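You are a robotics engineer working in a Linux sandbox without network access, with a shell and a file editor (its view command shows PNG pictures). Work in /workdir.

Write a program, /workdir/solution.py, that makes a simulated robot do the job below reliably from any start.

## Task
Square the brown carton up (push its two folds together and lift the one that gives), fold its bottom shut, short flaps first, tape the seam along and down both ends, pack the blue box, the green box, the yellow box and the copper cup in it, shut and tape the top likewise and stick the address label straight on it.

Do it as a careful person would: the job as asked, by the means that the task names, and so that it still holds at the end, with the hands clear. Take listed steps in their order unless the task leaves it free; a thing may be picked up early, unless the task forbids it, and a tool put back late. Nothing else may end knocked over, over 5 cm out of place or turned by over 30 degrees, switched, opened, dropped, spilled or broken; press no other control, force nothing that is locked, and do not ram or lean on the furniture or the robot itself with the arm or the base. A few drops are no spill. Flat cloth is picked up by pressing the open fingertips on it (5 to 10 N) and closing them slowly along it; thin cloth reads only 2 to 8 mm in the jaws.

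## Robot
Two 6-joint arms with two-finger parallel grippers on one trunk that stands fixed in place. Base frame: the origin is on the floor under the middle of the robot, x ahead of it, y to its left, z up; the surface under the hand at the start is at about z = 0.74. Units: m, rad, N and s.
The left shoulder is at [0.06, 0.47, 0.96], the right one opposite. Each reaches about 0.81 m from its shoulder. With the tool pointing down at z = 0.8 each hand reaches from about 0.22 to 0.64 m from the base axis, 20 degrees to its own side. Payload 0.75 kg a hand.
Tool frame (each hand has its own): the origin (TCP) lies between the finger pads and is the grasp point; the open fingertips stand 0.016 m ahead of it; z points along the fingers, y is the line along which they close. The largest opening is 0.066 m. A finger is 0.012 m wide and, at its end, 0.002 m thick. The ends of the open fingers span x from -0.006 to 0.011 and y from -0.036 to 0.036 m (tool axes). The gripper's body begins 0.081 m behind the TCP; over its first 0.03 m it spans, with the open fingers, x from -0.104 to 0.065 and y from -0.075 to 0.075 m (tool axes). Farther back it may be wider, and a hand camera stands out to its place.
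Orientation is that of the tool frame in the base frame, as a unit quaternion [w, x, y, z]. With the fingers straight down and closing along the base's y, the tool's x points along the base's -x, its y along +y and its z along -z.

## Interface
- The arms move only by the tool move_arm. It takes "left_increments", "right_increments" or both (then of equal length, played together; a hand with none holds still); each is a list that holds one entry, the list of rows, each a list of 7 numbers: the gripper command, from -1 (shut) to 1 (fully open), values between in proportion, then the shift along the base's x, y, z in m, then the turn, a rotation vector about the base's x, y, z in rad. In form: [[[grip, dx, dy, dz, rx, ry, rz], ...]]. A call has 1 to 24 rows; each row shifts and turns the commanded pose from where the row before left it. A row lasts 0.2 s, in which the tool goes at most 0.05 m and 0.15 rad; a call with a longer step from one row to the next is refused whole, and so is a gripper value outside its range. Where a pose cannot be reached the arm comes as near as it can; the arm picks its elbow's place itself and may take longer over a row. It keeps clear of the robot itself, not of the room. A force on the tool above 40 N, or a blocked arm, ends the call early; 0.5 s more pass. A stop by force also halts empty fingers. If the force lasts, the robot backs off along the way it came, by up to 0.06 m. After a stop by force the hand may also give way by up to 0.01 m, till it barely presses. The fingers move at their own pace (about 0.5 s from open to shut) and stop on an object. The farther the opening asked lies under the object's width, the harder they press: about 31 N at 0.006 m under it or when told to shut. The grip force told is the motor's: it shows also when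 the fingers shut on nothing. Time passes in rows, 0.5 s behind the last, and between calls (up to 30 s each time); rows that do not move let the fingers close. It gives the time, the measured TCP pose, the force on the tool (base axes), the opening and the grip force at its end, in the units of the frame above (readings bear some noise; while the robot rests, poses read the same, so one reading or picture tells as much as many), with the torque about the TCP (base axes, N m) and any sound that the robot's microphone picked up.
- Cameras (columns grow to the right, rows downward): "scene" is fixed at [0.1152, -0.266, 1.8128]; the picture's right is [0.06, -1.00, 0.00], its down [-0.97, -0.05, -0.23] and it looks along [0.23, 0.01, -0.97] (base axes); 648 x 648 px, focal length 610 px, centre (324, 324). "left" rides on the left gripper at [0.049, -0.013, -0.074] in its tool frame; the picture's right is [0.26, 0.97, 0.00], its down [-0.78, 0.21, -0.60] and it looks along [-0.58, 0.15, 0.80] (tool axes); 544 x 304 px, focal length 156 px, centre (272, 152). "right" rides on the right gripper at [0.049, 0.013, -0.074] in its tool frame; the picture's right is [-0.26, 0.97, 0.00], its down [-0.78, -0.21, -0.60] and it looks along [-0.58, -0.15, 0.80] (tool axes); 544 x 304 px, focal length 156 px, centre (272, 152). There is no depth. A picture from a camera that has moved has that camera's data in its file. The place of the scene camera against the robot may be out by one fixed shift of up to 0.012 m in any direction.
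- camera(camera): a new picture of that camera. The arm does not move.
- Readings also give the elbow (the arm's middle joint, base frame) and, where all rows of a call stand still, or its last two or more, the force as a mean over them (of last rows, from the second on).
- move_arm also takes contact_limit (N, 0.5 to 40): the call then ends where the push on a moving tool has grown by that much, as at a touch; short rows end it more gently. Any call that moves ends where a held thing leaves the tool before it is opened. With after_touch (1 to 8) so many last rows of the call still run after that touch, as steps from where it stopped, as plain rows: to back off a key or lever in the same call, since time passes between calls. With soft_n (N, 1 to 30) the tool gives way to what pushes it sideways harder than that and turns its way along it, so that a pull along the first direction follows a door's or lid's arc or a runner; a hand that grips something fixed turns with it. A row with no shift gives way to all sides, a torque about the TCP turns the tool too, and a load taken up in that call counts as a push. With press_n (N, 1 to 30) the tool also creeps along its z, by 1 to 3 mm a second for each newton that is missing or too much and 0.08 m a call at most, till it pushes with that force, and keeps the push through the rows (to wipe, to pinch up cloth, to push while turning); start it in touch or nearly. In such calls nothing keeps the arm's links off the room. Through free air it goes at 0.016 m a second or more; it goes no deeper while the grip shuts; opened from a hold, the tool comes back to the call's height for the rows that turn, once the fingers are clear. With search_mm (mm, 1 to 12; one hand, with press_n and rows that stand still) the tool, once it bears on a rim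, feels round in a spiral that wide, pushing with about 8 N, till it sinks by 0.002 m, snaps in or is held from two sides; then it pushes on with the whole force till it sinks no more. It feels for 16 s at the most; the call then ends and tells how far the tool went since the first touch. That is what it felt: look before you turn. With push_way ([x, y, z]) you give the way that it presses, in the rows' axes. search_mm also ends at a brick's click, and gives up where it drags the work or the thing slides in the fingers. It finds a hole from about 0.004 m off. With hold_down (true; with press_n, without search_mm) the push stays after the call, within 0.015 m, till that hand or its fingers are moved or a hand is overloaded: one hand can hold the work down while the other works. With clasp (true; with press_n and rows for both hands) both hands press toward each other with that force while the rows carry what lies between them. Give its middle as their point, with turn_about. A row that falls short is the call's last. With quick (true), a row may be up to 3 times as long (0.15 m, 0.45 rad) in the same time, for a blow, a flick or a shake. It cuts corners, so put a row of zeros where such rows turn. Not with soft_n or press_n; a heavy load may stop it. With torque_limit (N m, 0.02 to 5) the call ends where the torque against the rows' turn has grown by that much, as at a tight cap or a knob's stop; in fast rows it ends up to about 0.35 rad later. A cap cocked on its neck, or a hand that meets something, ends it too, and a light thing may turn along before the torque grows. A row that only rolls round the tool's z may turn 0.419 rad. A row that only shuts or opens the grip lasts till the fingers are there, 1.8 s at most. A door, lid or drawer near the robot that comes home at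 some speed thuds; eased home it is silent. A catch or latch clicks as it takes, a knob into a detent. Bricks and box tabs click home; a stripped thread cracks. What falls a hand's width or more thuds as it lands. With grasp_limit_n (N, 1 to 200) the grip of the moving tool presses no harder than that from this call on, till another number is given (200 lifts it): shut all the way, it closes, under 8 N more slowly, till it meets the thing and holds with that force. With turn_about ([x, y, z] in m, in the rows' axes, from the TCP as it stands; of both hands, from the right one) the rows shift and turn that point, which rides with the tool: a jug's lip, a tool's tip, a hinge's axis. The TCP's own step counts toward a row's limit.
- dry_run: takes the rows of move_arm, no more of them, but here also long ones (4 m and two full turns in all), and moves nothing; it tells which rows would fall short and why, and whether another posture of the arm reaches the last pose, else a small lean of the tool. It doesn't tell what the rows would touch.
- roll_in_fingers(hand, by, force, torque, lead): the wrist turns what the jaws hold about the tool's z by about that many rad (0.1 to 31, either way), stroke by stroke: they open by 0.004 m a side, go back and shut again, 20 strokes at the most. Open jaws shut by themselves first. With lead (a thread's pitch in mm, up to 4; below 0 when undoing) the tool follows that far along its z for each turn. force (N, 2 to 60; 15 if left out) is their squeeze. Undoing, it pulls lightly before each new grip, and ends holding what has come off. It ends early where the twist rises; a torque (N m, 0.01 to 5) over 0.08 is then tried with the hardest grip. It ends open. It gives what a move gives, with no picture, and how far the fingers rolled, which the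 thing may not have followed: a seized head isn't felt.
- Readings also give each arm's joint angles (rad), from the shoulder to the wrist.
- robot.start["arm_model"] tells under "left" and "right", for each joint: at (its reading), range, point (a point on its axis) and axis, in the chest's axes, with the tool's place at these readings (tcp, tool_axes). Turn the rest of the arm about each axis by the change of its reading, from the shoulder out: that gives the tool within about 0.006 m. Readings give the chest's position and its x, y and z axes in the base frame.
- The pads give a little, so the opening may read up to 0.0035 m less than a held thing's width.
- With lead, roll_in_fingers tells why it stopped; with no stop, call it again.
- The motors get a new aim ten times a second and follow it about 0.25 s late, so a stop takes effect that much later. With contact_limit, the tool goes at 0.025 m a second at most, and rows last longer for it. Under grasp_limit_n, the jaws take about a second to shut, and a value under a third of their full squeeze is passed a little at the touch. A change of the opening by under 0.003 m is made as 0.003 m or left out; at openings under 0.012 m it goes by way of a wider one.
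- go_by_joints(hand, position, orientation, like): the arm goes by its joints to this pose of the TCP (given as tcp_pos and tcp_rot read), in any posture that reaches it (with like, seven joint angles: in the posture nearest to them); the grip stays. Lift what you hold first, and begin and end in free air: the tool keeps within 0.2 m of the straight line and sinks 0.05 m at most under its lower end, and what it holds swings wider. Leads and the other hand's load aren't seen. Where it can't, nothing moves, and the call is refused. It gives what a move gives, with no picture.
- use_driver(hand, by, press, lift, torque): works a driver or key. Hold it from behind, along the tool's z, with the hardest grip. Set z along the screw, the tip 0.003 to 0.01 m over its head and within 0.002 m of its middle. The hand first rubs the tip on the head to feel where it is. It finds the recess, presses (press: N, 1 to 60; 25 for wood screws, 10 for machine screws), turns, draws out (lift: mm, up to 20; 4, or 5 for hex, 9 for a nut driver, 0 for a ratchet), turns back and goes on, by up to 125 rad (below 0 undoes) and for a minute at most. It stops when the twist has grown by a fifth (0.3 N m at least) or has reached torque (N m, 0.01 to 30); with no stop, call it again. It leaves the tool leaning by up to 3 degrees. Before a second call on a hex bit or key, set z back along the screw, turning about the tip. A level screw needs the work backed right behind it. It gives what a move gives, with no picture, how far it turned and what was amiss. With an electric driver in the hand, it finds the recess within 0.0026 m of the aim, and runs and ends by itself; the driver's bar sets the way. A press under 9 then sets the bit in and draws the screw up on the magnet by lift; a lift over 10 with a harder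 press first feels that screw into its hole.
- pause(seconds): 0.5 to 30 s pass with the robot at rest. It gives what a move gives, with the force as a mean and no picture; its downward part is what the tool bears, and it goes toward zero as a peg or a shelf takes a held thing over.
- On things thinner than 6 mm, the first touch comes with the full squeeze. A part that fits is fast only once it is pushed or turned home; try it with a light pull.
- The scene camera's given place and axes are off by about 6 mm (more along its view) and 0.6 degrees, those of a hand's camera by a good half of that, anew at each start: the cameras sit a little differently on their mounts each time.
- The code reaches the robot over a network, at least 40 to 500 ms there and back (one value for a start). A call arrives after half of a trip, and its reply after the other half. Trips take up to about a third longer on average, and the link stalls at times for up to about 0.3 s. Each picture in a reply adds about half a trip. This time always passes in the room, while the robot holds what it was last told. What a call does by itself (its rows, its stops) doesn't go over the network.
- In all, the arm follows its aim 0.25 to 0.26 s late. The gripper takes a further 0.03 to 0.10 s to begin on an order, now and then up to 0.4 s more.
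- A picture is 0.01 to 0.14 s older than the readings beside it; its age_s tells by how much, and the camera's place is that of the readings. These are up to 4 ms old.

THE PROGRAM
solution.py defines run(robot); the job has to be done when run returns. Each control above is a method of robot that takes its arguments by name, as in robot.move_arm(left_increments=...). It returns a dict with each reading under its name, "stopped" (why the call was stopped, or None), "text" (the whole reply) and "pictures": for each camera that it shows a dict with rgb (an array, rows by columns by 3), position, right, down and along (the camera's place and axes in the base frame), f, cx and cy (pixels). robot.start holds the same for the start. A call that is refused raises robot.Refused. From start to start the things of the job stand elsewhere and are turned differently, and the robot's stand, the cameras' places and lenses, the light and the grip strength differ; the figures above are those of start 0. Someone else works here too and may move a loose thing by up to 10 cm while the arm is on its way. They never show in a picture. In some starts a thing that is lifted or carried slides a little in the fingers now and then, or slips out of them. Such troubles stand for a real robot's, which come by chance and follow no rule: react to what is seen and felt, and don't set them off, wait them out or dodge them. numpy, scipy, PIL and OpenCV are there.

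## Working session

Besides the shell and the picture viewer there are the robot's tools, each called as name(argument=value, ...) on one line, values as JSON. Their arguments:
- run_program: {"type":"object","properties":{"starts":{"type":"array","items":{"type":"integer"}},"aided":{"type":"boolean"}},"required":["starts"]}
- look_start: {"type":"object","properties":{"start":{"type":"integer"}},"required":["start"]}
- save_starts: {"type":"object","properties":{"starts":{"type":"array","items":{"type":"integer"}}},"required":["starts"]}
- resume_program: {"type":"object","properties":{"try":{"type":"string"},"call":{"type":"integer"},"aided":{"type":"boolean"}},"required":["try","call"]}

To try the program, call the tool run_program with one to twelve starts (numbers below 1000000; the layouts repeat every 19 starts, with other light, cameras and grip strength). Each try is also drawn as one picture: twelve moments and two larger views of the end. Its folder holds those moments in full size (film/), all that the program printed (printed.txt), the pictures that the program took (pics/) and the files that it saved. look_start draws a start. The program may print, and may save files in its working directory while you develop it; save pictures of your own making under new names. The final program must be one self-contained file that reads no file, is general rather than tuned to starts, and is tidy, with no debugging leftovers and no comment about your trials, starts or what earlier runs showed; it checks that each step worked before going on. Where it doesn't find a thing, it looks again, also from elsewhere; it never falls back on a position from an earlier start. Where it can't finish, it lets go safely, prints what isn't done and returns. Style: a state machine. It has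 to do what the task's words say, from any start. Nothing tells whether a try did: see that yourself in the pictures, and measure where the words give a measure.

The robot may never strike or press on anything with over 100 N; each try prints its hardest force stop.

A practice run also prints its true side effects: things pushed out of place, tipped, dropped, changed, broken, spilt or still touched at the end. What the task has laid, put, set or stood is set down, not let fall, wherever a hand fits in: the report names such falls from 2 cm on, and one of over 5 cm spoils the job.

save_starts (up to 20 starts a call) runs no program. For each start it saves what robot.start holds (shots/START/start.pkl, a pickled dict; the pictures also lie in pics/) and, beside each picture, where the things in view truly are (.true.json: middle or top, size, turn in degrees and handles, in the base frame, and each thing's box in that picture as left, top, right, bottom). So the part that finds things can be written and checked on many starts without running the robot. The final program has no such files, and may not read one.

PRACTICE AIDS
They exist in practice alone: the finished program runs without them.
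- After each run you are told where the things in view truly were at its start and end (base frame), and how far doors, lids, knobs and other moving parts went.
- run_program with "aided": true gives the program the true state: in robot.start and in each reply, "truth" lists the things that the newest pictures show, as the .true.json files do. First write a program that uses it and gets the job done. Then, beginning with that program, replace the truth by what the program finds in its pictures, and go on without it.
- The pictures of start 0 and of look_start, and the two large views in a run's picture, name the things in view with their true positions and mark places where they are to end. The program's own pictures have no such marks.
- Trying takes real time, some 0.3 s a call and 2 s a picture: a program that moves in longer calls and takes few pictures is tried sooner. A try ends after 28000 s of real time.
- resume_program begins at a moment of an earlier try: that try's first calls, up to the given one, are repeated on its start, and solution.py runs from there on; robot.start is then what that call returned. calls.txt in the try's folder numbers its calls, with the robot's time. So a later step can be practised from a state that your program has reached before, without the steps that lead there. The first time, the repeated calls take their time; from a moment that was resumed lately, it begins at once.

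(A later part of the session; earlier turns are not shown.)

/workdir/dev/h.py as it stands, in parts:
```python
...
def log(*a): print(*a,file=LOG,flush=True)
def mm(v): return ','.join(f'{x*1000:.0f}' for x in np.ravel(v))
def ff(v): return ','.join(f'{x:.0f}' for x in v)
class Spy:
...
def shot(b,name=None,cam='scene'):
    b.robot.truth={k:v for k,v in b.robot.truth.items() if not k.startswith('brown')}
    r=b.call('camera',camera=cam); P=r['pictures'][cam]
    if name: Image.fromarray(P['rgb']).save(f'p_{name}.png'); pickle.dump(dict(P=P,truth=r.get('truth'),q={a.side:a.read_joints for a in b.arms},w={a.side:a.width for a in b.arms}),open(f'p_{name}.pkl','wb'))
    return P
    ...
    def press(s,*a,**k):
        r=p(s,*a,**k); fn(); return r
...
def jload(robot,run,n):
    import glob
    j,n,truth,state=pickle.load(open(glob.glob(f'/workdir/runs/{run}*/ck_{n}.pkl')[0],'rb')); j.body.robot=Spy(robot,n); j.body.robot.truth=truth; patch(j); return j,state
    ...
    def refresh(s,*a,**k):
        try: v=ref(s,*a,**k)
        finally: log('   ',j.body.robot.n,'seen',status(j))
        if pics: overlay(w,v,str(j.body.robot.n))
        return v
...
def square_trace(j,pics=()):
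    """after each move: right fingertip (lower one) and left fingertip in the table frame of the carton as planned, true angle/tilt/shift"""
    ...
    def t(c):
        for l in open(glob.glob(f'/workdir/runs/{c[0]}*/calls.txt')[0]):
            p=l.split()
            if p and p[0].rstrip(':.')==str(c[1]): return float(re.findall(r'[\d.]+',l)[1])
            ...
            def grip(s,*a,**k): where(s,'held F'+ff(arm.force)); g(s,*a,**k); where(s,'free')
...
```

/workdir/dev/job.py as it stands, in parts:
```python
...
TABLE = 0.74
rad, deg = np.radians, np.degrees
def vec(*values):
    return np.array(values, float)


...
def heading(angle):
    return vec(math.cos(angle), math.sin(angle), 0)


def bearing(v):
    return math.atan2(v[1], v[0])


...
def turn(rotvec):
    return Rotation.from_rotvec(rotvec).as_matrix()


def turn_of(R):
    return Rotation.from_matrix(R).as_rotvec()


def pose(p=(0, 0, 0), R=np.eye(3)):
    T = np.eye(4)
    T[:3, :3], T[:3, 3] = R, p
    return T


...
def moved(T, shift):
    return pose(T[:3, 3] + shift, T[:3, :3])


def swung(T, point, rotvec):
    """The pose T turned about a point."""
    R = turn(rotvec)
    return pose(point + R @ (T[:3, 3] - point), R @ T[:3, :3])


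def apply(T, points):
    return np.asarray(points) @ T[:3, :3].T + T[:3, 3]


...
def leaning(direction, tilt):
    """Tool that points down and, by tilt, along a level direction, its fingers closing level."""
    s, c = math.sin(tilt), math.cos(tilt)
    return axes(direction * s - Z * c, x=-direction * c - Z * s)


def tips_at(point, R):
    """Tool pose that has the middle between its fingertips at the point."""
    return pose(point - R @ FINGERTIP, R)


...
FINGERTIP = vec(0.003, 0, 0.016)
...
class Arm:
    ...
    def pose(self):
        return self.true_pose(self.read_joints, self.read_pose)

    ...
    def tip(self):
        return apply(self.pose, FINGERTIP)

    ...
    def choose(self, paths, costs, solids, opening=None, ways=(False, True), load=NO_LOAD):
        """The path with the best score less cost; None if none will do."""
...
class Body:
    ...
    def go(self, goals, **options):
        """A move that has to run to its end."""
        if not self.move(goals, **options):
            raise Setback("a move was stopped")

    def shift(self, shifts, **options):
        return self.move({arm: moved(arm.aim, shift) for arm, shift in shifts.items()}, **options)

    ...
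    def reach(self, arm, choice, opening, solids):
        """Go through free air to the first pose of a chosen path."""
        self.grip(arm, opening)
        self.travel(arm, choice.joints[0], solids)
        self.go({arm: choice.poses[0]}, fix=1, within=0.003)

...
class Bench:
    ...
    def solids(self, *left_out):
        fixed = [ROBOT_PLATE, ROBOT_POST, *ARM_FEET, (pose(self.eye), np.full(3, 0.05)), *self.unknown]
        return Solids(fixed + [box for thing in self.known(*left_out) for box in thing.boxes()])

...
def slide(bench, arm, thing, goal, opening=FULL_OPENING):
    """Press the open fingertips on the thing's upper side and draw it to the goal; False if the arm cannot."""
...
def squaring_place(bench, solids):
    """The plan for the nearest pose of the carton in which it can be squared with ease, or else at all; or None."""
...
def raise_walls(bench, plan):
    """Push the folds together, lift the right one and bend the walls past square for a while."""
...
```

```bash
cd /workdir && cat src/90_job.py && grep -n "def square_trace" -A32 dev/h.py
```

```text
# ---------------------------------------------------------------- the job

STEPS = ["square the carton", "fold and tape the bottom", "pack the carton", "fold and tape the top", "stick the label on"]
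MOST_VISITS, MOST_SETBACKS = 24, 25


class Job:
    """The state machine. Each state looks, does what is still missing and names the next state."""

    def __init__(self, robot):
        self.body = Body(robot)
        self.bench = Bench(self.body)
        self.trued = self.steps_done = 0

    def run(self):
        state, visits, setbacks = "survey", Counter(), 0
        while state != "done":
            visits[state, self.steps_done] += 1
            if visits[state, self.steps_done] > MOST_VISITS or setbacks > MOST_SETBACKS:
                return self.give_up()
            try:
                state = getattr(self, state)()
            except Setback as setback:
                print(f"{state}: {setback}")
                setbacks += 1
                state = self.recover(state)
        print("The carton is packed, taped and labelled.")

    def survey(self):
        self.bench.survey()
        return "square"

    def square(self):
        bench, carton = self.bench, self.bench.carton
        bench.refresh()
        if deg(carton.angle) > 85:
            self.steps_done = 1
            return "fold_short"
        plan = squaring_place(bench, bench.solids(carton, *bench.items))
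        if plan is None:
            raise Setback("there is no room to square the carton")
        room = squaring_room(bench, plan)
        if store_one(bench, items_in(bench, room + [WORK_AREA]), room + [WORK_AREA]):
            return "square"
        if any(draw_nearer(bench, item) for item in bench.items if not within_reach(bench, item)):
            return "square"
        if items_in(bench, room):
            plan = squaring_place(bench, bench.solids(carton))
        if plan is None:
            clear_one(bench, room)
        elif plan.place is carton.T:
            raise_walls(bench, plan)
        elif not slide(bench, self.body.right, carton, plan.place):
            raise Setback("the carton cannot be drawn to its place")
        return "square"

    def labelling_worth(self, carton, solids):
        shut = carton.as_if()
        shut.set_flaps(shut.short, SQUARE)
        shut.set_flaps(shut.long, SQUARE)
        return 0.3 + least_score(plan_label(self.body.left, self.bench.feeder, shut, solids))

    def sealing_worth(self, carton, solids):
        score = least_score(plan_long_flaps(self.body, carton, solids).values())
        if score > 0:
            score = min(score, least_score(plan_taping(self.body, carton, solids).values()))
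        if score > 0 and carton.rigid:
            score = min(score, max(self.labelling_worth(carton, solids), 0.3))
        return score

    def folding_worth(self, carton, solids):
        score = least_score(plan_short_flaps(self.body, carton, solids).values())
        return score if score < 0.5 else min(score, 0.5 + max(self.sealing_worth(carton, solids), 0) / 2)

    def fold_short(self):
        bench, carton = self.bench, self.bench.carton
        bench.refresh()
        if not bring(bench, UPRIGHT if carton.rigid else BOTTOM_UP, (-90, -80, -70, -54, -48, -42), self.folding_worth):
            return "fold_short"
        if not carton.rigid and abs(deg(carton.angle) - 90.5) > 4 + self.trued:
            self.trued += 1
            true_up(bench)
            return "fold_short"
        fold_short_flaps(bench, plan_short_flaps(self.body, carton, bench.solids(carton, *bench.items)))
        return "fold_long"

    def fold_long(self):
        bench, carton = self.bench, self.bench.carton
        bench.refresh()
        if not bring(bench, UPRIGHT if carton.rigid else BOTTOM_UP, range(-54, -29, 4), self.sealing_worth):
            return "fold_long"
        fold_long_flaps(bench, plan_long_flaps(self.body, carton, bench.solids(carton, *bench.items)))
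        return "fetch_gun"

    def check_flaps(self):
        """Long flaps that have hardly been bent were jammed by the short ones."""
        bench = self.bench
        bench.park()
        if not bench.fit_flaps():
            bench.refresh()
        return "fold_long" if bench.carton.least_bend > rad(22) else "fold_short"

    def fetch_gun(self):
        take_gun(self.bench)
        return "tape"

    def tape(self):
        set_swing(self.bench)
        strip = Strip(self.bench)
        strip.up_the_wall()
        strip.along_the_top()
        strip.down_the_wall()
        strip.cut()
        return "return_gun"

    def return_gun(self):
        self.bench.park(self.body.left)
        lay_gun(self.bench)
        return "check_tape"

    def check_tape(self):
        bench, carton = self.bench, self.bench.carton
        bench.park()
        bench.fit_flaps()
        if not seam_is_taped(bench.refresh(), carton) or min(tab_length(bench, arm) for arm in self.body.arms) < 0.03:
            return "fold_long"
        self.steps_done += 1
        if carton.rigid:
            return "label"
        carton.rigid = True
        return "pack"

    def packing_worth(self, carton, solids):
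        if carton.T[1, 3] > PACKING_LEFTMOST:
            return -np.inf
        return least_score(plan_packing(self.body.right, item, carton, solids) for item in make_items())

    def pack(self):
        bench = self.bench
        view = bench.refresh()
        if bench.carton.way == UPRIGHT and is_packed(bench, view, bench.items[0]):
            bench.items.pop(0)
        if not bench.items:
            self.steps_done = 3
            return "fold_short"
        if bring(bench, UPRIGHT, range(-30, 11, 8), self.packing_worth):
            pack(bench, bench.items[0])
        return "pack"

    def label(self):
        bench, carton = self.bench, self.bench.carton
        bench.refresh()
        if not bring(bench, UPRIGHT, range(-60, -29, 10), self.labelling_worth):
            return "label"
        taking, laying = plan_label(self.body.left, bench.feeder, carton, bench.solids(carton))
        take_label(bench, taking)
        lay_label(bench, laying)
        return "press_label"

    def press_label(self):
        bench = self.bench
        view = bench.refresh()
        bench.label.T = label_place(bench.carton)
        if not bench.refine(bench.label, view):
            return "label"
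        press_label(bench)
        return "finish"

    def finish(self):
        bench, gun = self.bench, self.bench.gun
        bench.refresh()
        if np.linalg.norm((gun.T - gun.home)[:3, 3]) < 0.035 and abs(wrap(bearing(gun.T[:3, 0]) - bearing(gun.home[:3, 0]))) < rad(22):
            return "done"
        take_gun(bench)
        lay_gun(bench)
        return "finish"

    def recover(self, state):
        """Free the hands after a setback, and name the state to go on with."""
        body, bench = self.body, self.bench
        with_gun = bench.gun.T is None and bench.gun.home is not None and holds_gun(body.right)
        if with_gun and state == "tape":
            with contextlib.suppress(Setback):
                body.back_off(body.right)
        if bench.gun.T is None and not with_gun:
            bench.gun.T = bench.gun.home
        for arm in body.arms:
            with contextlib.suppress(Setback):
                let_go(bench, arm, keep=with_gun and arm is body.right)
        if with_gun and state != "finish":
            return "return_gun"
        if with_gun:
            with contextlib.suppress(Setback):
                lay_gun(bench)
        return {"fold_long": "check_flaps", "fetch_gun": "check_flaps", "tape": "check_flaps",
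                "return_gun": "check_tape", "label": "press_label"}.get(state, state)

    def give_up(self):
        with contextlib.suppress(Setback):
            if self.recover("return_gun") == "return_gun":
                self.return_gun()
            self.bench.park()
        print("Not done:", "; ".join(STEPS[self.steps_done:]))


def run(robot):
    Job(robot).run()
173:def square_trace(j,pics=()):
174-    """after each move: right fingertip (lower one) and left fingertip in the table frame of the carton as planned, true angle/tilt/shift"""
175-    w=j.bench; b=j.body; F=np.linalg.inv(table_frame(w.carton)); k=[0]; c0=vec(*b.robot.truth['brown carton']['centre'])
176-    def fn():
177-        T=b.robot.truth; c=T['brown carton']; r=b.right; tips=[apply(F@r.pose,FINGERTIP+Y*s*r.width/2) for s in(1,-1)]; low=min(tips,key=lambda p:p[2])
178-        a=[t['now'] for n,t in T.items() if n.endswith('left wall') and 'now' in t]
179-        log(k[0],b.robot.n,'R',mm(low),'F',ff(F[:3,:3]@r.force),'| L',mm(apply(F,b.left.tip)),'F',ff(F[:3,:3]@b.left.force),'| a',a and round(a[0]),'c',mm(F[:3,:3]@(vec(*c['centre'])-c0)),'y%.0f t%s'%(c['yaw'],c['tilt']))
180-        if k[0] in pics: shot(b,f'k{k[0]}'); shot(b,f'r{k[0]}','right'); shot(b,f'l{k[0]}','left')
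181-        k[0]+=1
182-    return trace(b,fn)
183-
184-def roller_state(j,look=True):
185-    w=j.bench; a=j.body.right; h=WG(w) if look else w.gun.hold; G=np.linalg.inv(w.carton.seam_frame)@a.pose@h; d=G[:3,0]; ax=-G[:3,2]
186-    return '(%s) ln%.0f tl%.0f yw%.0f sw%.0f'%(mm(apply(G,ROLLER)),deg(math.atan2(d[0],-d[2])),deg(math.asin(ax[2])),deg(math.atan2(-ax[0],ax[1])),deg(swing_of(h)))
187-WG=J.watch_gun
188-def heard(b):
189-    h,b.heard=b.heard,[]; return ''.join(x[0] for x in h) or '-'
190-
191-def pick(robot,*cands):
192-    """the (run, call) among the candidates whose clock matches this resume"""
193-    import glob
194-    def t(c):
195-        for l in open(glob.glob(f'/workdir/runs/{c[0]}*/calls.txt')[0]):
196-            p=l.split()
197-            if p and p[0].rstrip(':.')==str(c[1]): return float(re.findall(r'[\d.]+',l)[1])
198-    return min(cands,key=lambda c:abs(t(c)-robot.start['clock']))
199-
200-def patch(j):
201-    for k,v in dict(trued=0,steps_done=1).items(): vars(j).setdefault(k,v)
202-    w=j.bench; vars(w).setdefault('eye',w.cameras[None].given[:3,3])
203-    for a in j.body.arms:
204-        if vars(a).get('home') is None: a.home=choose_home(a,w.eye)
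205-def strip_log():
```

```bash
cd /workdir && cat > solution.py <<'E'
import sys; sys.path.insert(0,'/workdir/dev')
from h import *
def run(robot):
    j,s=jload(robot,'145_start80',217); b=j.body; w=j.bench; a=b.right; w.refresh(); C=w.carton
    P=apply(C.T,C.top); log('top',mm(P))
    def at(az,skew,tilt,z=0,op=.066):
        R=leaning(heading(az),rad(tilt)); return tips_at(P+Z*(z+0.006*math.sin(rad(tilt))+op/2*abs(math.sin(rad(skew)))),R@turn(X*rad(skew)))
    AZ=rad(np.arange(0,360,15))
    ch=a.choose([[at(az,0,20,z=.05),at(az,0,20),at(az,0,0),at(az,0,40)] for az in AZ],0,w.solids(C),.066); az=AZ[ch.index]; H=heading(az); log('az',deg(az))
    b.reach(a,ch,.066,w.solids())
    def c(): t=b.robot.truth['brown carton']; return vec(*t['centre'])
    def sk(): return '%.1f'%deg(math.asin(a.pose[2,1]))
    for force,tilt,op,skews,opt in ((9,20,.066,(-8,-4,0,4,8),{}),(20,20,.066,(-8,-4,4,8),{}),(9,40,.066,(-4,0,4),{}),(9,0,.066,(-4,0,4),{}),(9,20,0,(-4,0,4),{}),(9,40,0,(-4,0,4),{})):
        out=[]; b.grip(a,op)
        for k,skew in enumerate(skews):
            d=0.02*(-1 if (c()-P)@H>0 else 1); b.go({a:at(az,skew,tilt,.02,op)},fix=1); b.go({a:at(az,skew,tilt,.004,op)},pace=.01,fix=2); s0=sk()
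            b.press(a,-Z,force,wait=4,**opt); s1=sk(); c0,p0=c(),a.tip
            b.press(a,-Z,force,[moved(a.aim,H*d*1.4)],wait=0,pace=.008)
            out.append(f"{skew}: {s0}>{s1}>{sk()} z{1e3*(a.tip[2]-TABLE):.0f} hand {1e3*(a.tip-p0)@H:.0f} c {1e3*(c()-c0)@H:.0f}"); b.shift({a:Z*.025})
        log(force,tilt,op,' | '.join(out))
E
sed -n 1,60p dev/h.py | grep -n "truth" | head
```

```text
10:    def __init__(s,robot,n=0): s.r=robot; s.n=n; s.truth={}; s.start=robot.start; s.Refused=robot.Refused; s.take(robot.start)
12:        for t in r.get('truth') or []: s.truth[t['name']]=t
23:    b.robot.truth={k:v for k,v in b.robot.truth.items() if not k.startswith('brown')}
25:    if name: Image.fromarray(P['rgb']).save(f'p_{name}.png'); pickle.dump(dict(P=P,truth=r.get('truth'),q={a.side:a.read_joints for a in b.arms},w={a.side:a.width for a in b.arms}),open(f'p_{name}.pkl','wb'))
28:    log(b.robot.n,tag,' '.join(f"{''.join(w[0] if w!='back' else 'k' for w in n.split()[2:]) or 'c'}({mm(t['centre'])})"+(f"={t['now']:.0f}" if 'now' in t else f"y{t['yaw']:.0f}t{t['tilt']}") for n,t in sorted(b.robot.truth.items()) if 'carton' in n and 'centre' in t))
30:    log(b.robot.n,tag,' '.join(f"{n.split()[0]}({mm(t['centre'])})y{t['yaw']:.0f}t{t['tilt']}" for n,t in sorted(b.robot.truth.items()) if n.split()[0] in('blue','green','yellow','copper','address')))
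33:    r=b.robot; b.robot=None; pickle.dump((b,r.n,r.truth,extra),open(f'ck_{name}.pkl','wb')); b.robot=r; log('CK',name,r.n)
35:    b,n,truth,extra=pickle.load(open('/workdir/runs/'+f,'rb')); b.robot=Spy(robot,n); b.robot.truth=truth; return b,extra
37:    return [(planar(*t['centre'][:2],rad(t['yaw']),t['centre'][2]),np.array(t['size'])/2) for n,t in b.robot.truth.items() if n in names]
40:    """shift/turn the expected pose T onto the truth (front wall or other walls)"""
```

resume_program(try="145_start80", call=217, aided=true)

```text
start 80: the program ran to its end; ended at 528 s after 179 calls; force stops 0; side effects: none; picture: runs/158_start80/film.png
truly, at the start (base frame, m): brown carton middle [0.329, -0.165, 0.742], turned -85.0 degrees; blue box middle [0.546, -0.085, 0.756], turned -82.0 degrees; brown carton inside top [0.285, -0.169, 0.818], turned -85.0 degrees; green box middle [0.438, 0.057, 0.754], turned 76.0 degrees; yellow box middle [0.325, 0.272, 0.752], turned 68.0 degrees; copper cup middle [0.283, 0.028, 0.761], turned -85.0 degrees; address label middle [0.563, 0.154, 0.815], turned -69.0 degrees; brown carton back top flap middle [0.43, -0.307, 0.751], turned to 0.0 degrees (shut 90.0, open 0.0); brown carton back wall middle [0.342, -0.315, 0.751], turned to 178.0 degrees (shut 90.0, open 0.0); brown carton front top flap middle [0.418, -0.158, 0.742], turned to 0.0 degrees (shut 90.0, open 0.0); brown carton back bottom flap middle [0.253, -0.322, 0.751], turned to 0.0 degrees (shut 90.0, open 0.0); brown carton left top flap middle [0.411, -0.123, 0.748], turned to 0.0 degrees (shut 90.0, open 0.0); brown carton left wall middle [0.326, -0.13, 0.748], turned to 2.0 degrees (shut 90.0, open 0.0); red tape gun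 middle [0.419, -0.48, 0.769], turned 0.0 degrees; brown carton front bottom flap middle [0.241, -0.173, 0.742], turned to 0.0 degrees (shut 90.0, open 0.0); brown carton left bottom flap middle [0.242, -0.137, 0.748], turned to 0.0 degrees (shut 90.0, open 0.0)
truly, at the end (base frame, m): blue box middle [0.346, 0.182, 0.756], turned 179.0 degrees; green box middle [0.438, 0.057, 0.754], turned 76.0 degrees; yellow box middle [0.325, 0.272, 0.752], turned 68.0 degrees; copper cup middle [0.417, 0.276, 0.761], turned -100.0 degrees; address label middle [0.563, 0.154, 0.815], turned -69.0 degrees; brown carton left bottom flap middle [0.34, -0.317, 0.748], turned to 0.4 degrees (shut 90.0, open 0.0); brown carton left wall middle [0.419, -0.288, 0.748], turned to 2.0 degrees (shut 90.0, open 0.0); brown carton front bottom flap middle [0.348, -0.351, 0.742], turned to 0.0 degrees (shut 90.0, open 0.0); brown carton left top flap middle [0.499, -0.259, 0.748], turned to 0.0 degrees (shut 90.0, open 0.0); brown carton front top flap middle [0.515, -0.291, 0.742], turned to 0.1 degrees (shut 90.0, open 0.0); brown carton back bottom flap middle [0.398, -0.492, 0.751], turned to -0.0 degrees (shut 90.0, open 0.0); brown carton back wall middle [0.482, -0.462, 0.751], turned to 178.0 degrees (shut 90.0, open 0.0); brown carton back top flap middle [0.565, -0.432, 0.751], turned to 0.0 degrees (shut 90.0, open 0.0); leaflet middle [0.745, -0.157, 0.873], turned -84.0 degrees; red tape gun middle [0.48, -0.622, 0.769], turned -16.0 degrees
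truly, parts that move: brown carton back top flap turns from 90 (shut) to 0 (open) degrees: 0 at the start, 0 to 0 on the way, 0 at the end; brown carton back wall turns from 90 (shut) to 0 (open) degrees: 178 at the start, 178 to 178 on the way, 178 at the end; brown carton front top flap turns from 90 (shut) to 0 (open) degrees: 0 at the start, 0 to 0.1 on the way, 0.1 at the end; brown carton back bottom flap turns from 90 (shut) to 0 (open) degrees: 0 at the start, 0 to 0 on the way, -0 at the end; brown carton left top flap turns from 90 (shut) to 0 (open) degrees: 0 at the start, 0 to 0 on the way, 0 at the end; brown carton left wall turns from 90 (shut) to 0 (open) degrees: 2 at the start, 2 to 2 on the way, 2 at the end; brown carton front bottom flap turns from 90 (shut) to 0 (open) degrees: 0 at the start, 0 to 0.1 on the way, 0 at the end; brown carton left bottom flap turns from 90 (shut) to 0 (open) degrees: 0 at the start, 0 to 0.4 on the way, 0.4 at the end
```

```bash
cd /workdir && cat runs/158_start80/log.txt; grep -c . runs/158_start80/calls.txt
```

```text
top 330,-198,753
az 119.99999999999999
9 20 0.066 -8: 7.5>6.6>5.5 z16 hand -21 c 0 | -4: 3.8>4.2>3.3 z15 hand -21 c 0 | 0: -0.2>-0.1>-0.4 z13 hand -21 c 0 | 4: -3.6>-3.4>-3.8 z15 hand -21 c 0 | 8: -7.1>-7.1>-7.5 z16 hand -23 c 0
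20 20 0.066 -8: 8.4>7.3>5.7 z13 hand -15 c 0 | -4: 3.4>2.6>1.4 z10 hand -17 c 0 | 4: -3.9>-4.2>-4.0 z11 hand -19 c 0 | 8: -7.7>-8.2>-8.5 z13 hand -19 c 0
9 40 0.066 -4: 2.9>2.9>3.0 z6 hand -19 c 0 | 0: 0.1>0.5>-0.0 z3 hand -10 c 0 | 4: -2.7>-2.2>-1.4 z3 hand -14 c 0
9 0 0.066 -4: 4.2>4.1>3.1 z-0 hand -9 c 0 | 0: 0.2>0.5>-0.4 z-1 hand -9 c 0 | 4: -3.9>-3.5>-4.3 z1 hand -8 c 0
9 20 0 -4: 4.0>3.7>2.9 z0 hand -11 c 0 | 0: -0.2>-0.1>-0.5 z1 hand -8 c 0 | 4: -3.5>-3.3>-3.7 z1 hand -7 c 0
9 40 0 -4: 2.8>3.0>2.8 z3 hand -9 c 0 | 0: 0.5>0.7>0.3 z2 hand -11 c 0 | 4: -3.1>-2.6>-2.8 z3 hand -11 c 0
396
```

```bash
cd /workdir && head -c 3800 runs/145_start83/log.txt; echo; echo ======; head -c 3000 runs/145_start87/log.txt
```

```text
0 survey
98 square
    99 seen C(377,-192) y-99 r90 a2/2 s0,0,0,0 l0,0,0,0 [] err cart(-1,-4;-1)
  > 99 slide right carton
111 square
    115 seen C(357,-224) y-81 r90 a2/2 s0,0,0,0 l0,0,0,0 [] err cart(-21,-36;17)
  > 115 take right blue box
  ! 129 move_arm stopped in row 1 (right hand): the held thing left the tool; the commanded pose is now the []
  SETBACK 129 a move was stopped ['square', 'store_one', '<genexpr>', 'transfer', 'g', 'take', 'go']
135 square
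    139 seen C(357,-224) y-81 r90 a2/2 s0,0,0,0 l0,0,0,0 [] err labe(1,-4;-1)
  > 139 take right blue box
165 square
    169 seen C(357,-224) y-81 r90 a2/2 s0,0,0,0 l0,0,0,0 [] err labe(1,-4;-1)
  > 169 take left blue box
197 square
    203 seen C(357,-224) y-81 r90 a2/2 s0,0,0,0 l0,0,0,0 [] err cart(-1,-4;-0)
  > 203 raise_walls
  ! 269 move_arm stopped in row 2 (left hand): the force on the tool passed its limit at 40 N (the readings []
  SETBACK 269 a move was stopped ['square', 'g', 'raise_walls', 'go']
278 square
    285 seen C(360,-192) y-84 r90 a3/3 s0,0,0,0 l0,0,0,0 [] err cart(-1,-4;-1)
  > 285 slide right carton
297 square
    301 seen C(352,-227) y-80 r90 a3/2 s0,0,0,0 l0,0,0,0 [] err cart(-1,-4;-1)
  > 301 raise_walls
  ! 370 move_arm stopped in row 3 (left hand): the force on the tool passed its limit at 40 N (the readings []
  SETBACK 370 a move was stopped ['square', 'g', 'raise_walls', 'go']
  ! 375 move_arm stopped in row 1 (left hand): the force on the tool passed its limit at 40 N (the readings []
379 square
    386 seen C(359,-226) y-88 r90 a13/13 s0,0,0,0 l0,0,0,0 [] err cart(-1,-4;-1)
  > 386 slide right carton
398 square
    402 seen C(362,-224) y-87 r90 a3/3 s0,0,0,0 l0,0,0,0 [] err cart(-1,-4;-0)
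  > 402 slide right carton
414 square
    418 seen C(361,-221) y-85 r90 a3/2 s0,0,0,0 l0,0,0,0 [] err cart(-1,-4;-1)
  > 418 slide right carton
430 square
    434 seen C(359,-221) y-85 r90 a2/2 s0,0,0,0 l0,0,0,0 [] err cart(-2,-4;-1)
  > 434 slide right carton
446 square
    450 seen C(359,-219) y-83 r90 a2/2 s0,0,0,0 l0,0,0,0 [] err cart(-2,-3;-1)
  > 450 slide right carton
462 square
    466 seen C(357,-221) y-82 r90 a2/2 s0,0,0,0 l0,0,0,0 [] err cart(-1,-4;-0)
  > 466 raise_walls
  ! 532 move_arm stopped in row 3 (left hand): the force on the tool passed its limit at 40 N (the readings []
  SETBACK 532 a move was stopped ['square', 'g', 'raise_walls', 'go']
541 square
    548 seen C(390,-215) y-98 r90 a11/11 s0,0,0,0 l0,0,0,0 [] err cart(-1,-4;-1)
  > 548 slide right carton
560 square
    564 seen C(380,-219) y-95 r90 a3/3 s0,0,0,0 l0,0,0,0 [] err cart(-1,-4;-1)
  > 564 slide right carton
576 square
    580 seen C(377,-219) y-91 r90 a2/2 s0,0,0,0 l0,0,0,0 [] err cart(-1,-4;-0)
  > 580 slide right carton
592 square
    596 seen C(374,-219) y-91 r90 a2/2 s0,0,0,0 l0,0,0,0 [] err cart(-1,-4;-1)
  > 596 slide right carton
608 square
    612 seen C(368,-219) y-87 r90 a2/2 s0,0,0,0 l0,0,0,0 [] err cart(-1,-4;-0)
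  > 612 slide right carton
624 square
    628 seen C(365,-220) y-86 r90 a2/2 s0,0,0,0 l0,0,0,0 [] err cart(-1,-4;-0)
  > 628 slide right carton
640 square
    644 seen C(363,-220) y-85 r90 a2/2 s0,0,0,0 l0,0,0,0 [] err cart(-2,-4;-1)
  > 644 slide right carton
656 square
    660 seen C(357,-220) y-82 r90 a2/2 s0,0,0,0 l0,0,0,0 [] err cart(-2,-4;-0)
  > 660 raise_walls
  ! 727 move_arm stopped in row 3 (left hand): the force on the tool passed its limit at 40 N (the readings []
  SETBACK 727 a move was stopped ['square', 'g', 'raise_walls', 'go']
728 END square cart(-8,8;-1) labe(1,-4;0) tape(8,-17;-2) blue(3,-3;1) gree(3,-4;-0) yell(2,-2;-0) copp(2,-3;30) leaf(1,-7;0)
729  address(421,36,816)y-48t1 blue(313,281,756)y179t0 copper(335,193,761)y165t0 green(524,226,754)y71t0 yellow(277,112,752)y-110t0
real 1177 s

======
0 survey
89 square
    90 seen C(335,-84) y-60 r90 a3/2 s0,0,0,0 l0,0,0,0 [] err cart(6,7;0)
  > 90 take left yellow box
116 square
    122 seen C(335,-84) y-60 r90 a3/2 s0,0,0,0 l0,0,0,0 [] err cart(6,7;0)
  > 122 take left blue box
148 square
    153 seen C(335,-84) y-60 r90 a3/2 s0,0,0,0 l0,0,0,0 [] err cart(6,7;0)
  > 153 slide right carton
167 square
    171 seen C(339,-90) y-60 r90 a3/2 s0,0,0,0 l0,0,0,0 [] err cart(6,6;0)
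  > 171 slide right carton
185 square
    189 seen C(343,-101) y-61 r90 a3/2 s0,0,0,0 l0,0,0,0 [] err cart(6,6;0)
  > 189 slide right carton
203 square
    207 seen C(343,-108) y-62 r90 a3/2 s0,0,0,0 l0,0,0,0 [] err cart(7,7;0)
  > 207 slide right carton
221 square
    225 seen C(365,-106) y-65 r90 a3/2 s0,0,0,0 l0,0,0,0 [] err cart(6,7;0)
  > 225 slide right carton
240 square
    244 seen C(351,-116) y-69 r90 a3/2 s0,0,0,0 l0,0,0,0 [] err cart(6,6;0)
  > 244 slide right carton
259 square
    263 seen C(365,-102) y-73 r90 a3/2 s0,0,0,0 l0,0,0,0 [] err cart(6,6;0)
  > 263 raise_walls
  ! 331 move_arm stopped in row 1 (left hand): the force on the tool passed its limit at 40 N (the readings []
  SETBACK 331 a move was stopped ['square', 'g', 'raise_walls', 'go']
340 square
    341 ['heard: thud']
    346 seen C(448,-92) y-84 r90 a17/16 s0,0,0,0 l2,1,2,1 [] err cart(6,7;-0)
  > 346 take left blue box
367 square
    372 seen C(448,-92) y-84 r90 a17/16 s0,0,0,0 l2,1,2,1 [] err cart(6,7;-0)
  > 372 slide right carton
386 square
    390 seen C(443,-89) y-86 r90 a5/4 s0,0,0,0 l2,1,2,1 [] err cart(7,7;0)
  > 390 slide right carton
404 square
    408 seen C(431,-94) y-87 r90 a3/2 s0,0,0,0 l2,1,2,1 [] err cart(6,7;1)
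  > 408 slide right carton
423 square
    427 seen C(428,-105) y-89 r90 a3/2 s0,0,0,0 l2,1,2,1 [] err cart(6,7;0)
  > 427 slide right carton
441 square
    445 seen C(442,-100) y-93 r90 a3/2 s0,0,0,0 l2,1,2,1 [] err cart(7,7;1)
  > 445 raise_walls
  ! 518 move_arm stopped in row 1 (left hand): the force on the tool passed its limit at 40 N (the readings []
  SETBACK 518 a move was stopped ['square', 'g', 'raise_walls', 'go']
  ! 522 move_arm stopped in row 4 (left hand): the force on the tool passed its limit at 40 N (the readings []
526 square
    535 seen C(448,-85) y-97 r90 a19/18 s0,0,0,0 l2,1,2,1 [] err cart(6,7;0)
  > 535 raise_walls
  ! 570 move_arm stopped in row 2 (left hand): the force on the tool passed its limit at 40 N (the readings []
  SETBACK 570 a move was stopped ['square', 'g', 'raise_walls', 'go']
579 square
    585 seen C(453,-58) y-96 r90 a17/16 s0,0,0,0 l2,1,2,1 [] err cart(6,7;1)
  > 585 slide right carton
599 square
    603 seen C(456,-74) y-97 r90 a4/3 s0,0,0,0 l2,1,2,1 [] err cart(6,7;0)
  > 603 raise_walls
  ! 675 move_arm stopped in row 1 (left hand): the force on the tool passed its limit at 40 N (the readings []
  SETBACK 675 a move was stopped ['square', 'g', 'raise_walls', 'go']
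  ! 679 move_arm stopped in row 4 (left hand): the force on the tool passed its limit at 40 N (the readings []
```

```bash
cd /workdir && sed -n 18,26p dev/h.py && cat > solution.py <<'E'
import sys; sys.path.insert(0,'/workdir/dev')
from h import *
def run(robot):
    j,s=jload(robot,'145_start87',167); b=j.body; w=j.bench; a=b.right; w.refresh(); C=w.carton
    plan=squaring_place(w,w.solids(C,*w.items)); log('goal',mm(plan.place[:3,3]),deg(bearing(plan.place[:3,0])),'top',mm(apply(C.T,C.top)),'->',mm(apply(plan.place,C.top)))
    def c(): shot(b,None); t=b.robot.truth['brown carton']; return vec(*t['centre']),t['yaw']
    def ori(): R=a.pose[:3,:3]; return 'az%.0f tilt%.0f skew%.1f'%(deg(bearing(-R[:,0])),deg(math.acos(-R[2,2])),deg(math.asin(R[2,1])))
    old=b.press
    def press(*A,**K):
        p0=a.tip; c0=c(); o0=ori(); r=old(*A,**K); c1=c(); log(o0,'>',ori(),'tip',mm(p0),'d',mm(a.tip-p0),'c',mm(c1[0]-c0[0]),c1[1]-c0[1],'F',ff(a.force),r); return r
    b.press=press; slide(w,a,C,plan.place); b.press=old
    w.refresh(); P=apply(C.T,C.top)
    def at(az,skew,tilt,z=0,op=.066):
        R=leaning(heading(az),rad(tilt)); return tips_at(P+Z*(z+0.006*math.sin(rad(tilt))+op/2*abs(math.sin(rad(skew)))),R@turn(X*rad(skew)))
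    AZ=rad(np.arange(0,360,15))
    ch=a.choose([[at(az,0,20,z=.05),at(az,0,20),at(az,0,0),at(az,0,40)] for az in AZ],0,w.solids(C),.066); az=AZ[ch.index]; H=heading(az); S=np.cross(Z,H); log('az',deg(az))
    b.reach(a,ch,.066,w.solids())
    for force,tilt,op,skew in ((9,20,.066,0),(20,20,.066,0),(9,0,.066,0),(9,40,.066,0),(9,20,0,0),(9,0,0,0),(9,40,0,0)):
        out=[]; b.grip(a,op)
        b.go({a:at(az,skew,tilt,.02,op)},fix=1); b.go({a:at(az,skew,tilt,.004,op)},pace=.01,fix=2); s0=ori()
        b.press(a,-Z,force,wait=4); c0=c()
        for nm,D in (('pull',-H),('push',H),('side',S),('side',-S)):
            p0=a.tip; b.press(a,-Z,force,[moved(a.aim,D*.03)],wait=0,pace=.008); c1=c()
            out.append(f"{nm} {1e3*(a.tip-p0)@D:.0f}/{1e3*(c1[0]-c0[0])@D:.0f}"); c0=c1
        log(force,op,s0,' | '.join(out),ori()); b.shift({a:Z*.025})
E
```

```text
            if r.get('stopped') or 'out of reach' in r['text']: log('  !',s.n,name,(r.get('stopped') or '')[:90],[l[:170] for l in r['text'].split('\n') if 'out of reach' in l])
            if 'heard' in r['text']: log('   ',s.n,[l for l in r['text'].split('\n') if 'heard' in l])
            return r
        return f
def shot(b,name=None,cam='scene'):
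    b.robot.truth={k:v for k,v in b.robot.truth.items() if not k.startswith('brown')}
    r=b.call('camera',camera=cam); P=r['pictures'][cam]
    if name: Image.fromarray(P['rgb']).save(f'p_{name}.png'); pickle.dump(dict(P=P,truth=r.get('truth'),q={a.side:a.read_joints for a in b.arms},w={a.side:a.width for a in b.arms}),open(f'p_{name}.pkl','wb'))
    return P
```

resume_program(try="145_start87", call=167, aided=true)

```text
start 87: the program crashed; ended at 289 s after 14 calls; force stops 0; side effects: none; picture: runs/159_start87/film.png
truly, at the start (base frame, m): brown carton middle [0.329, -0.091, 0.742], turned -60.0 degrees; blue box middle [0.467, 0.103, 0.756], turned 11.0 degrees; brown carton inside top [0.291, -0.113, 0.818], turned -60.0 degrees; green box middle [0.312, 0.284, 0.754], turned 156.0 degrees; yellow box middle [0.325, 0.145, 0.752], turned 127.0 degrees; copper cup middle [0.24, 0.16, 0.761], turned -77.0 degrees; address label middle [0.443, 0.242, 0.815], turned -108.0 degrees; brown carton left wall middle [0.312, -0.061, 0.748], turned to 2.0 degrees (shut 90.0, open 0.0); label feeder middle [0.468, 0.234, 0.777], turned -108.0 degrees; brown carton left bottom flap middle [0.238, -0.103, 0.748], turned to 0.0 degrees (shut 90.0, open 0.0); brown carton front bottom flap middle [0.252, -0.135, 0.742], turned to 0.0 degrees (shut 90.0, open 0.0); brown carton left top flap middle [0.385, -0.018, 0.748], turned to 0.0 degrees (shut 90.0, open 0.0); brown carton front top flap middle [0.406, -0.047, 0.742], turned to 0.0 degrees (shut 90.0, open 0.0); brown carton back wall middle [0.404, -0.221, 0.751], turned to 178.0 degrees (shut 90.0, open 0.0); brown carton back bottom flap middle [0.327, -0.265, 0.751], turned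 to 0.0 degrees (shut 90.0, open 0.0); brown carton back top flap middle [0.481, -0.176, 0.751], turned to 0.0 degrees (shut 90.0, open 0.0)
truly, at the end (base frame, m): blue box middle [0.553, 0.075, 0.756], turned 0.0 degrees; brown carton inside top [0.294, -0.119, 0.818], turned -60.0 degrees; green box middle [0.312, 0.284, 0.754], turned 156.0 degrees; yellow box middle [0.53, 0.34, 0.752], turned 150.0 degrees; copper cup middle [0.24, 0.16, 0.761], turned -77.0 degrees; address label middle [0.443, 0.242, 0.815], turned -108.0 degrees; brown carton back wall middle [0.408, -0.227, 0.751], turned to 178.0 degrees (shut 90.0, open 0.0); brown carton back top flap middle [0.485, -0.183, 0.751], turned to 0.0 degrees (shut 90.0, open 0.0); brown carton back bottom flap middle [0.33, -0.271, 0.751], turned to 0.0 degrees (shut 90.0, open 0.0); brown carton left wall middle [0.316, -0.066, 0.748], turned to 2.0 degrees (shut 90.0, open 0.0); brown carton front top flap middle [0.41, -0.052, 0.742], turned to 0.0 degrees (shut 90.0, open 0.0); brown carton front bottom flap middle [0.256, -0.14, 0.742], turned to 0.1 degrees (shut 90.0, open 0.0); brown carton left top flap middle [0.39, -0.024, 0.748], turned to 0.0 degrees (shut 90.0, open 0.0); brown carton left bottom flap middle [0.242, -0.108, 0.748], turned to 0.0 degrees (shut 90.0, open 0.0); red tape gun middle [0.491, -0.496, 0.769], turned 12.0 degrees; leaflet middle [0.753, -0.152, 0.873], turned -91.0 degrees
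truly, parts that move: brown carton left wall turns from 90 (shut) to 0 (open) degrees: 2 at the start, 2 to 2 on the way, 2 at the end; brown carton left bottom flap turns from 90 (shut) to 0 (open) degrees: 0 at the start, 0 to 0 on the way, 0 at the end; brown carton front bottom flap turns from 90 (shut) to 0 (open) degrees: 0 at the start, 0 to 0.1 on the way, 0.1 at the end; brown carton left top flap turns from 90 (shut) to 0 (open) degrees: 0 at the start, 0 to 0 on the way, 0 at the end; brown carton front top flap turns from 90 (shut) to 0 (open) degrees: 0 at the start, 0 to 0 on the way, 0 at the end; brown carton back wall turns from 90 (shut) to 0 (open) degrees: 178 at the start, 178 to 178 on the way, 178 at the end; brown carton back bottom flap turns from 90 (shut) to 0 (open) degrees: 0 at the start, 0 to 0 on the way, 0 at the end; brown carton back top flap turns from 90 (shut) to 0 (open) degrees: 0 at the start, 0 to 0 on the way, 0 at the end
Traceback (most recent call last):
  File "solution.py", line 11, in run
    b.press=press; slide(w,a,C,plan.place); b.press=old
                   ~~~~~^^^^^^^^^^^^^^^^^^
  File "/workdir/dev/job.py", line 1457, in slide
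    body.press(arm, -Z, 9, choice.poses[2:-1], pace=0.008)
    ~~~~~~~~~~^^^^^^^^^^^^^^^^^^^^^^^^^^^^^^^^^^^^^^^^^^^^
  File "solution.py", line 10, in press
    p0=a.tip; c0=c(); o0=ori(); r=old(*A,**K); c1=c(); log(o0,'>',ori(),'tip',mm(p0),'d',mm(a.tip-p0),'c',mm(c1[0]-c0[0]),c1[1]-c0[1],'F',ff(a.force),r); return r
                 ~^^
  File "solution.py", line 6, in c
    def c(): shot(b,None); t=b.robot.truth['brown carton']; return vec(*t['centre']),t['yaw']
                             ~~~~~~~~~~~~~^^^^^^^^^^^^^^^^
KeyError: 'brown carton'
```

```bash
cd /workdir && cat runs/159_start87/log.txt
```

```text
goal 370,-90,818 -75.0 top 379,-159,755 -> 391,-167,755
```

```bash
cd /workdir && cat > solution.py <<'E'
import sys; sys.path.insert(0,'/workdir/dev')
from h import *
def run(robot):
    j,s=jload(robot,'145_start87',167); b=j.body; w=j.bench; a=b.right; w.refresh(); C=w.carton
    P=apply(C.T,C.top)
    def c(): shot(b,None); return {n:vec(*t['centre']) for n,t in b.robot.truth.items() if n.startswith('brown') and 'centre' in t}
    def diff(A,B):
        N=[n for n in A if n in B]; p=np.array([A[n][0]+1j*A[n][1] for n in N]); q=np.array([B[n][0]+1j*B[n][1] for n in N])
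        r=np.sum((q-q.mean())*np.conj(p-p.mean())); r/=abs(r)+1e-12; z=P[0]+1j*P[1]; d=(z-p.mean())*r+q.mean()-z
        return vec(d.real,d.imag,0),deg(np.angle(r)),len(N)
    def sk(): return '%.1f'%deg(math.asin(a.pose[2,1]))
    def at(az,skew,tilt,z=0,op=.066):
        R=leaning(heading(az),rad(tilt)); return tips_at(P+Z*(z+0.006*math.sin(rad(tilt))+op/2*abs(math.sin(rad(skew)))),R@turn(X*rad(skew)))
    AZ=rad(np.arange(0,360,15))
    ch=a.choose([[at(az,0,20,z=.05),at(az,0,20),at(az,0,0),at(az+.4,0,20),at(az-.4,0,20)] for az in AZ],0,w.solids(C),.066); az=AZ[ch.index]; H=heading(az); log('az',deg(az))
    b.reach(a,ch,.066,w.solids())
    for force,tilt,skew in ((9,20,0),(9,20,-4),(9,20,4),(20,20,0),(20,20,4),(20,20,-4),(9,0,0),(20,0,0),(28,0,4)):
        out=[]
        b.go({a:at(az,skew,tilt,.02)},fix=1); b.go({a:at(az,skew,tilt,.004)},pace=.01,fix=2); s0=sk()
        b.press(a,-Z,force,wait=4); c0=c(); s1=sk()
        for sp in (.3,-.3):
            T0=a.pose; p0=a.tip; b.press(a,-Z,force,[swung(a.aim,a.tip,Z*sp)],wait=0,pace=.008); c1=c(); d,r,n=diff(c0,c1)
            out.append(f"hand {deg(turn_of(a.pose[:3,:3]@T0[:3,:3].T)[2]):.0f} {mm((a.tip-p0)[:2])} c {r:.0f} {mm(d[:2])} sk{sk()} M{ff(10*a.moment)}"); c0=c1
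        log(force,tilt,skew,s0,s1,'z%.0f'%(1e3*(a.tip[2]-TABLE)),' | '.join(out)); b.shift({a:Z*.025})
E
```

```text
(no output)
```

resume_program(try="145_start87", call=167, aided=true)

```text
start 87: the program ran to its end; ended at 399 s after 117 calls; force stops 0; side effects: none; picture: runs/160_start87/film.png
truly, at the start (base frame, m): brown carton middle [0.329, -0.091, 0.742], turned -60.0 degrees; blue box middle [0.467, 0.103, 0.756], turned 11.0 degrees; brown carton inside top [0.291, -0.113, 0.818], turned -60.0 degrees; green box middle [0.312, 0.284, 0.754], turned 156.0 degrees; yellow box middle [0.325, 0.145, 0.752], turned 127.0 degrees; copper cup middle [0.24, 0.16, 0.761], turned -77.0 degrees; address label middle [0.443, 0.242, 0.815], turned -108.0 degrees; brown carton left wall middle [0.312, -0.061, 0.748], turned to 2.0 degrees (shut 90.0, open 0.0); label feeder middle [0.468, 0.234, 0.777], turned -108.0 degrees; brown carton left bottom flap middle [0.238, -0.103, 0.748], turned to 0.0 degrees (shut 90.0, open 0.0); brown carton front bottom flap middle [0.252, -0.135, 0.742], turned to 0.0 degrees (shut 90.0, open 0.0); brown carton left top flap middle [0.385, -0.018, 0.748], turned to 0.0 degrees (shut 90.0, open 0.0); brown carton front top flap middle [0.406, -0.047, 0.742], turned to 0.0 degrees (shut 90.0, open 0.0); brown carton back wall middle [0.404, -0.221, 0.751], turned to 178.0 degrees (shut 90.0, open 0.0); brown carton back bottom flap middle [0.327, -0.265, 0.751], turned to 0.0 degrees (shut 90.0, open 0.0); brown carton back top flap middle [0.481, -0.176, 0.751], turned to 0.0 degrees (shut 90.0, open 0.0)
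truly, at the end (base frame, m): brown carton middle [0.337, -0.109, 0.742], turned -66.0 degrees; blue box middle [0.553, 0.075, 0.756], turned 0.0 degrees; brown carton inside top [0.296, -0.127, 0.818], turned -66.0 degrees; green box middle [0.312, 0.284, 0.754], turned 156.0 degrees; yellow box middle [0.53, 0.34, 0.752], turned 150.0 degrees; copper cup middle [0.24, 0.16, 0.761], turned -77.0 degrees; address label middle [0.443, 0.242, 0.815], turned -108.0 degrees; brown carton back wall middle [0.398, -0.246, 0.751], turned to 178.0 degrees (shut 90.0, open 0.0); brown carton left wall middle [0.322, -0.077, 0.748], turned to 2.0 degrees (shut 90.0, open 0.0); brown carton front top flap middle [0.418, -0.072, 0.742], turned to 0.1 degrees (shut 90.0, open 0.0); brown carton front bottom flap middle [0.255, -0.145, 0.742], turned to 0.1 degrees (shut 90.0, open 0.0); brown carton back top flap middle [0.479, -0.209, 0.751], turned to 0.0 degrees (shut 90.0, open 0.0); brown carton left top flap middle [0.4, -0.042, 0.748], turned to 0.0 degrees (shut 90.0, open 0.0); brown carton back bottom flap middle [0.317, -0.282, 0.751], turned to 0.0 degrees (shut 90.0, open 0.0); brown carton left bottom flap middle [0.245, -0.111, 0.748], turned to 0.0 degrees (shut 90.0, open 0.0); red tape gun middle [0.491, -0.496, 0.769], turned 12.0 degrees
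truly, parts that move: brown carton left wall turns from 90 (shut) to 0 (open) degrees: 2 at the start, 2 to 2 on the way, 2 at the end; brown carton left bottom flap turns from 90 (shut) to 0 (open) degrees: 0 at the start, 0 to 0 on the way, 0 at the end; brown carton front bottom flap turns from 90 (shut) to 0 (open) degrees: 0 at the start, 0 to 0.1 on the way, 0.1 at the end; brown carton left top flap turns from 90 (shut) to 0 (open) degrees: 0 at the start, 0 to 0 on the way, 0 at the end; brown carton front top flap turns from 90 (shut) to 0 (open) degrees: 0 at the start, 0 to 0.1 on the way, 0.1 at the end; brown carton back wall turns from 90 (shut) to 0 (open) degrees: 178 at the start, 178 to 178 on the way, 178 at the end; brown carton back bottom flap turns from 90 (shut) to 0 (open) degrees: 0 at the start, 0 to 0 on the way, 0 at the end; brown carton back top flap turns from 90 (shut) to 0 (open) degrees: 0 at the start, 0 to 0 on the way, 0 at the end
```

```bash
cd /workdir && cat runs/160_start87/log.txt
```

```text
az 105.00000000000001
9 20 0 -0.0 -0.2 z14 hand 16 -3,5 c 0 1,-2 sk-0.3 M-0,2,-3 | hand -16 6,-7 c -1 1,-0 sk-0.3 M-4,8,2
9 20 -4 3.8 3.0 z15 hand 16 2,-3 c 0 0,5 sk3.1 M3,-6,-3 | hand -15 -2,9 c -0 0,0 sk2.5 M0,-1,4
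9 20 4 -3.3 -3.3 z15 hand 16 -1,7 c 0 3,-1 sk-3.7 M0,3,-3 | hand -16 6,-8 c -0 1,1 sk-3.5 M-4,8,2
20 20 0 -0.4 -0.9 z14 hand 15 -5,8 c -0 0,-0 sk-0.6 M-2,6,-5 | hand -14 5,-7 c -0 -0,0 sk-0.7 M-5,11,3
20 20 4 -3.7 -4.1 z16 hand 16 -4,9 c 0 1,1 sk-4.2 M-3,5,-3 | hand -15 6,-7 c -0 1,1 sk-3.9 M-5,12,3
20 20 -4 3.8 2.4 z14 hand 16 6,-2 c 1 4,6 sk1.5 M5,-8,-4 | hand -15 -2,9 c -0 1,1 sk1.0 M1,-4,2
9 0 0 -0.4 -0.8 z12 hand 16 -3,6 c 0 0,-2 sk-0.9 M-6,8,-4 | hand -15 3,-8 c -0 0,0 sk-0.7 M0,2,1
20 0 0 -0.5 -0.9 z12 hand 15 -4,8 c 0 1,-0 sk-1.3 M-6,10,-6 | hand -14 5,-7 c -0 0,0 sk-1.3 M-1,7,1
28 0 4 -4.3 -5.0 z15 hand 15 -3,8 c 0 0,0 sk-5.5 M-10,14,-6 | hand -14 5,-6 c -0 1,0 sk-6.0 M-2,10,3
```

```bash
cd /workdir && cat > solution.py <<'E'
import sys; sys.path.insert(0,'/workdir/dev')
from h import *
def run(robot):
    j,s=jload(robot,'145_start80',244); w=j.bench; b=j.body; w.refresh(); C=w.carton
    plan=squaring_place(w,w.solids(C,*w.items)); F=np.linalg.inv(plan.frame)
    log('shift',mm(plan.shift),'fence',[mm(apply(F@T,FINGERTIP)) for T in plan.fence.poses],'z',ff(10*F[:3,:3]@plan.fence.poses[2][:3,2]))
    undo=square_trace(j)
    try: raise_walls(w,plan)
    except Setback as e: log('SB',e); shot(b,'sb'); shot(b,'sbl','left'); shot(b,'sbr','right')
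E
grep -n "def trace" -A14 dev/h.py
```

```text
49:def trace(b,fn):
50-    """call fn after every Body.move"""
51-    m=Body.move
52-    def move(s,*a,**k):
53-        r=m(s,*a,**k); fn(); return r
54-    p=Body.press
55-    def press(s,*a,**k):
56-        r=p(s,*a,**k); fn(); return r
57-    Body.press=press; Body.move=move; return lambda:(setattr(Body,'move',m),setattr(Body,'press',p))
58-FURNITURE=[ROBOT_PLATE]
59-def terr(w):
60-    Tt=w.body.robot.truth; out=[]
61-    for t in w.known():
62-        n={'carton':'brown carton','tape gun':'red tape gun'}.get(t.name,t.name)
63-        if n not in Tt: continue
--
224:    def traced(bench,plan,goal):
225-        k=[0]
226-        log('goal',mm(goal[:2,3]),'%.0f'%deg(bearing(goal[:3,0])),'n',len(plan[b.left].poses),*[f'{a.side[0]} z%s'%ff(100*(bench.carton.T[:3,:3].T@plan[a].poses[1][:3,2])) for a in b.arms])
227-        def fn():
228-            T=b.robot.truth; ax=unit(b.left.tip-b.right.tip); c=T['brown carton']; o=[]
229-            for a in b.arms:
230-                e=a.pose[:3,3]-a.aim[:3,3]; s=-a.sign; ea=e@ax*s; fa=a.force@ax*s
231-                o.append(f"{a.side[0]} e{ea*1e3:.0f}/{1e3*np.linalg.norm(e-ax*(e@ax)):.0f} ld{1e3*a.lead[:3]@ax*s:.0f}/{1e3*np.linalg.norm(a.lead[:3]-ax*(a.lead[:3]@ax)):.0f} F{fa:.0f}/{np.linalg.norm(a.force-ax*(a.force@ax)):.0f} r{deg(np.linalg.norm(turn_of(a.pose[:3,:3]@a.aim[:3,:3].T))):.0f}")
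232-            mid=(b.left.tip+b.right.tip)/2
233-            log(k[0],b.robot.n,*o,'gap %.0f'%(1e3*np.linalg.norm(b.left.tip-b.right.tip)),'d %.0f'%(1e3*np.linalg.norm(mid-vec(*c['centre']))),'y%.0f/%.0f t%s'%(c['yaw'],wrap(deg(bearing(ax))+90,180)-90,c['tilt']))
234-            if k[0] in pics: shot(b,f'k{k[0]}')
235-            k[0]+=1
236-        cf=Bench.confirm
237-        def confirm(s,t): cf(s,t); trace(b,fn)
238-        Bench.confirm=confirm
--
256:    def traced(bench,plan,goal):
257-        log('goal',mm(goal[:2,3]),'%.0f'%deg(bearing(goal[:3,0])))
258-        try: lead(bench,plan,goal)
259-        except Setback as e: log('SETBACK',e)
260-        shot(b,'after'); log('end',mm(true_carton(b,goal.copy())[:3,3])); raise SystemExit
261-    if stop: J.clasp_and_lead=traced
262-def quiet_logs():
263-    """clasp: calls, worst forces and seen tilt; pack: true places of the items in the carton before and after each release"""
264-    cl=Body.clasp; sn=Bench.seen_near; sd=J.set_down; lead=J.clasp_and_lead; rec=[]
265-    def clasp(s,goals,*a):
266-        n=s.robot.n
267-        try: cl(s,goals,*a)
268-        finally:
269-            ax=unit(s.left.tip-s.right.tip); rec.append('%d:%.0f/%.0f'%(s.robot.n-n,max(np.linalg.norm(x.force) for x in s.arms),1e3*np.linalg.norm(s.left.tip-s.right.tip)-227))
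270-    def seen(s,T):
```

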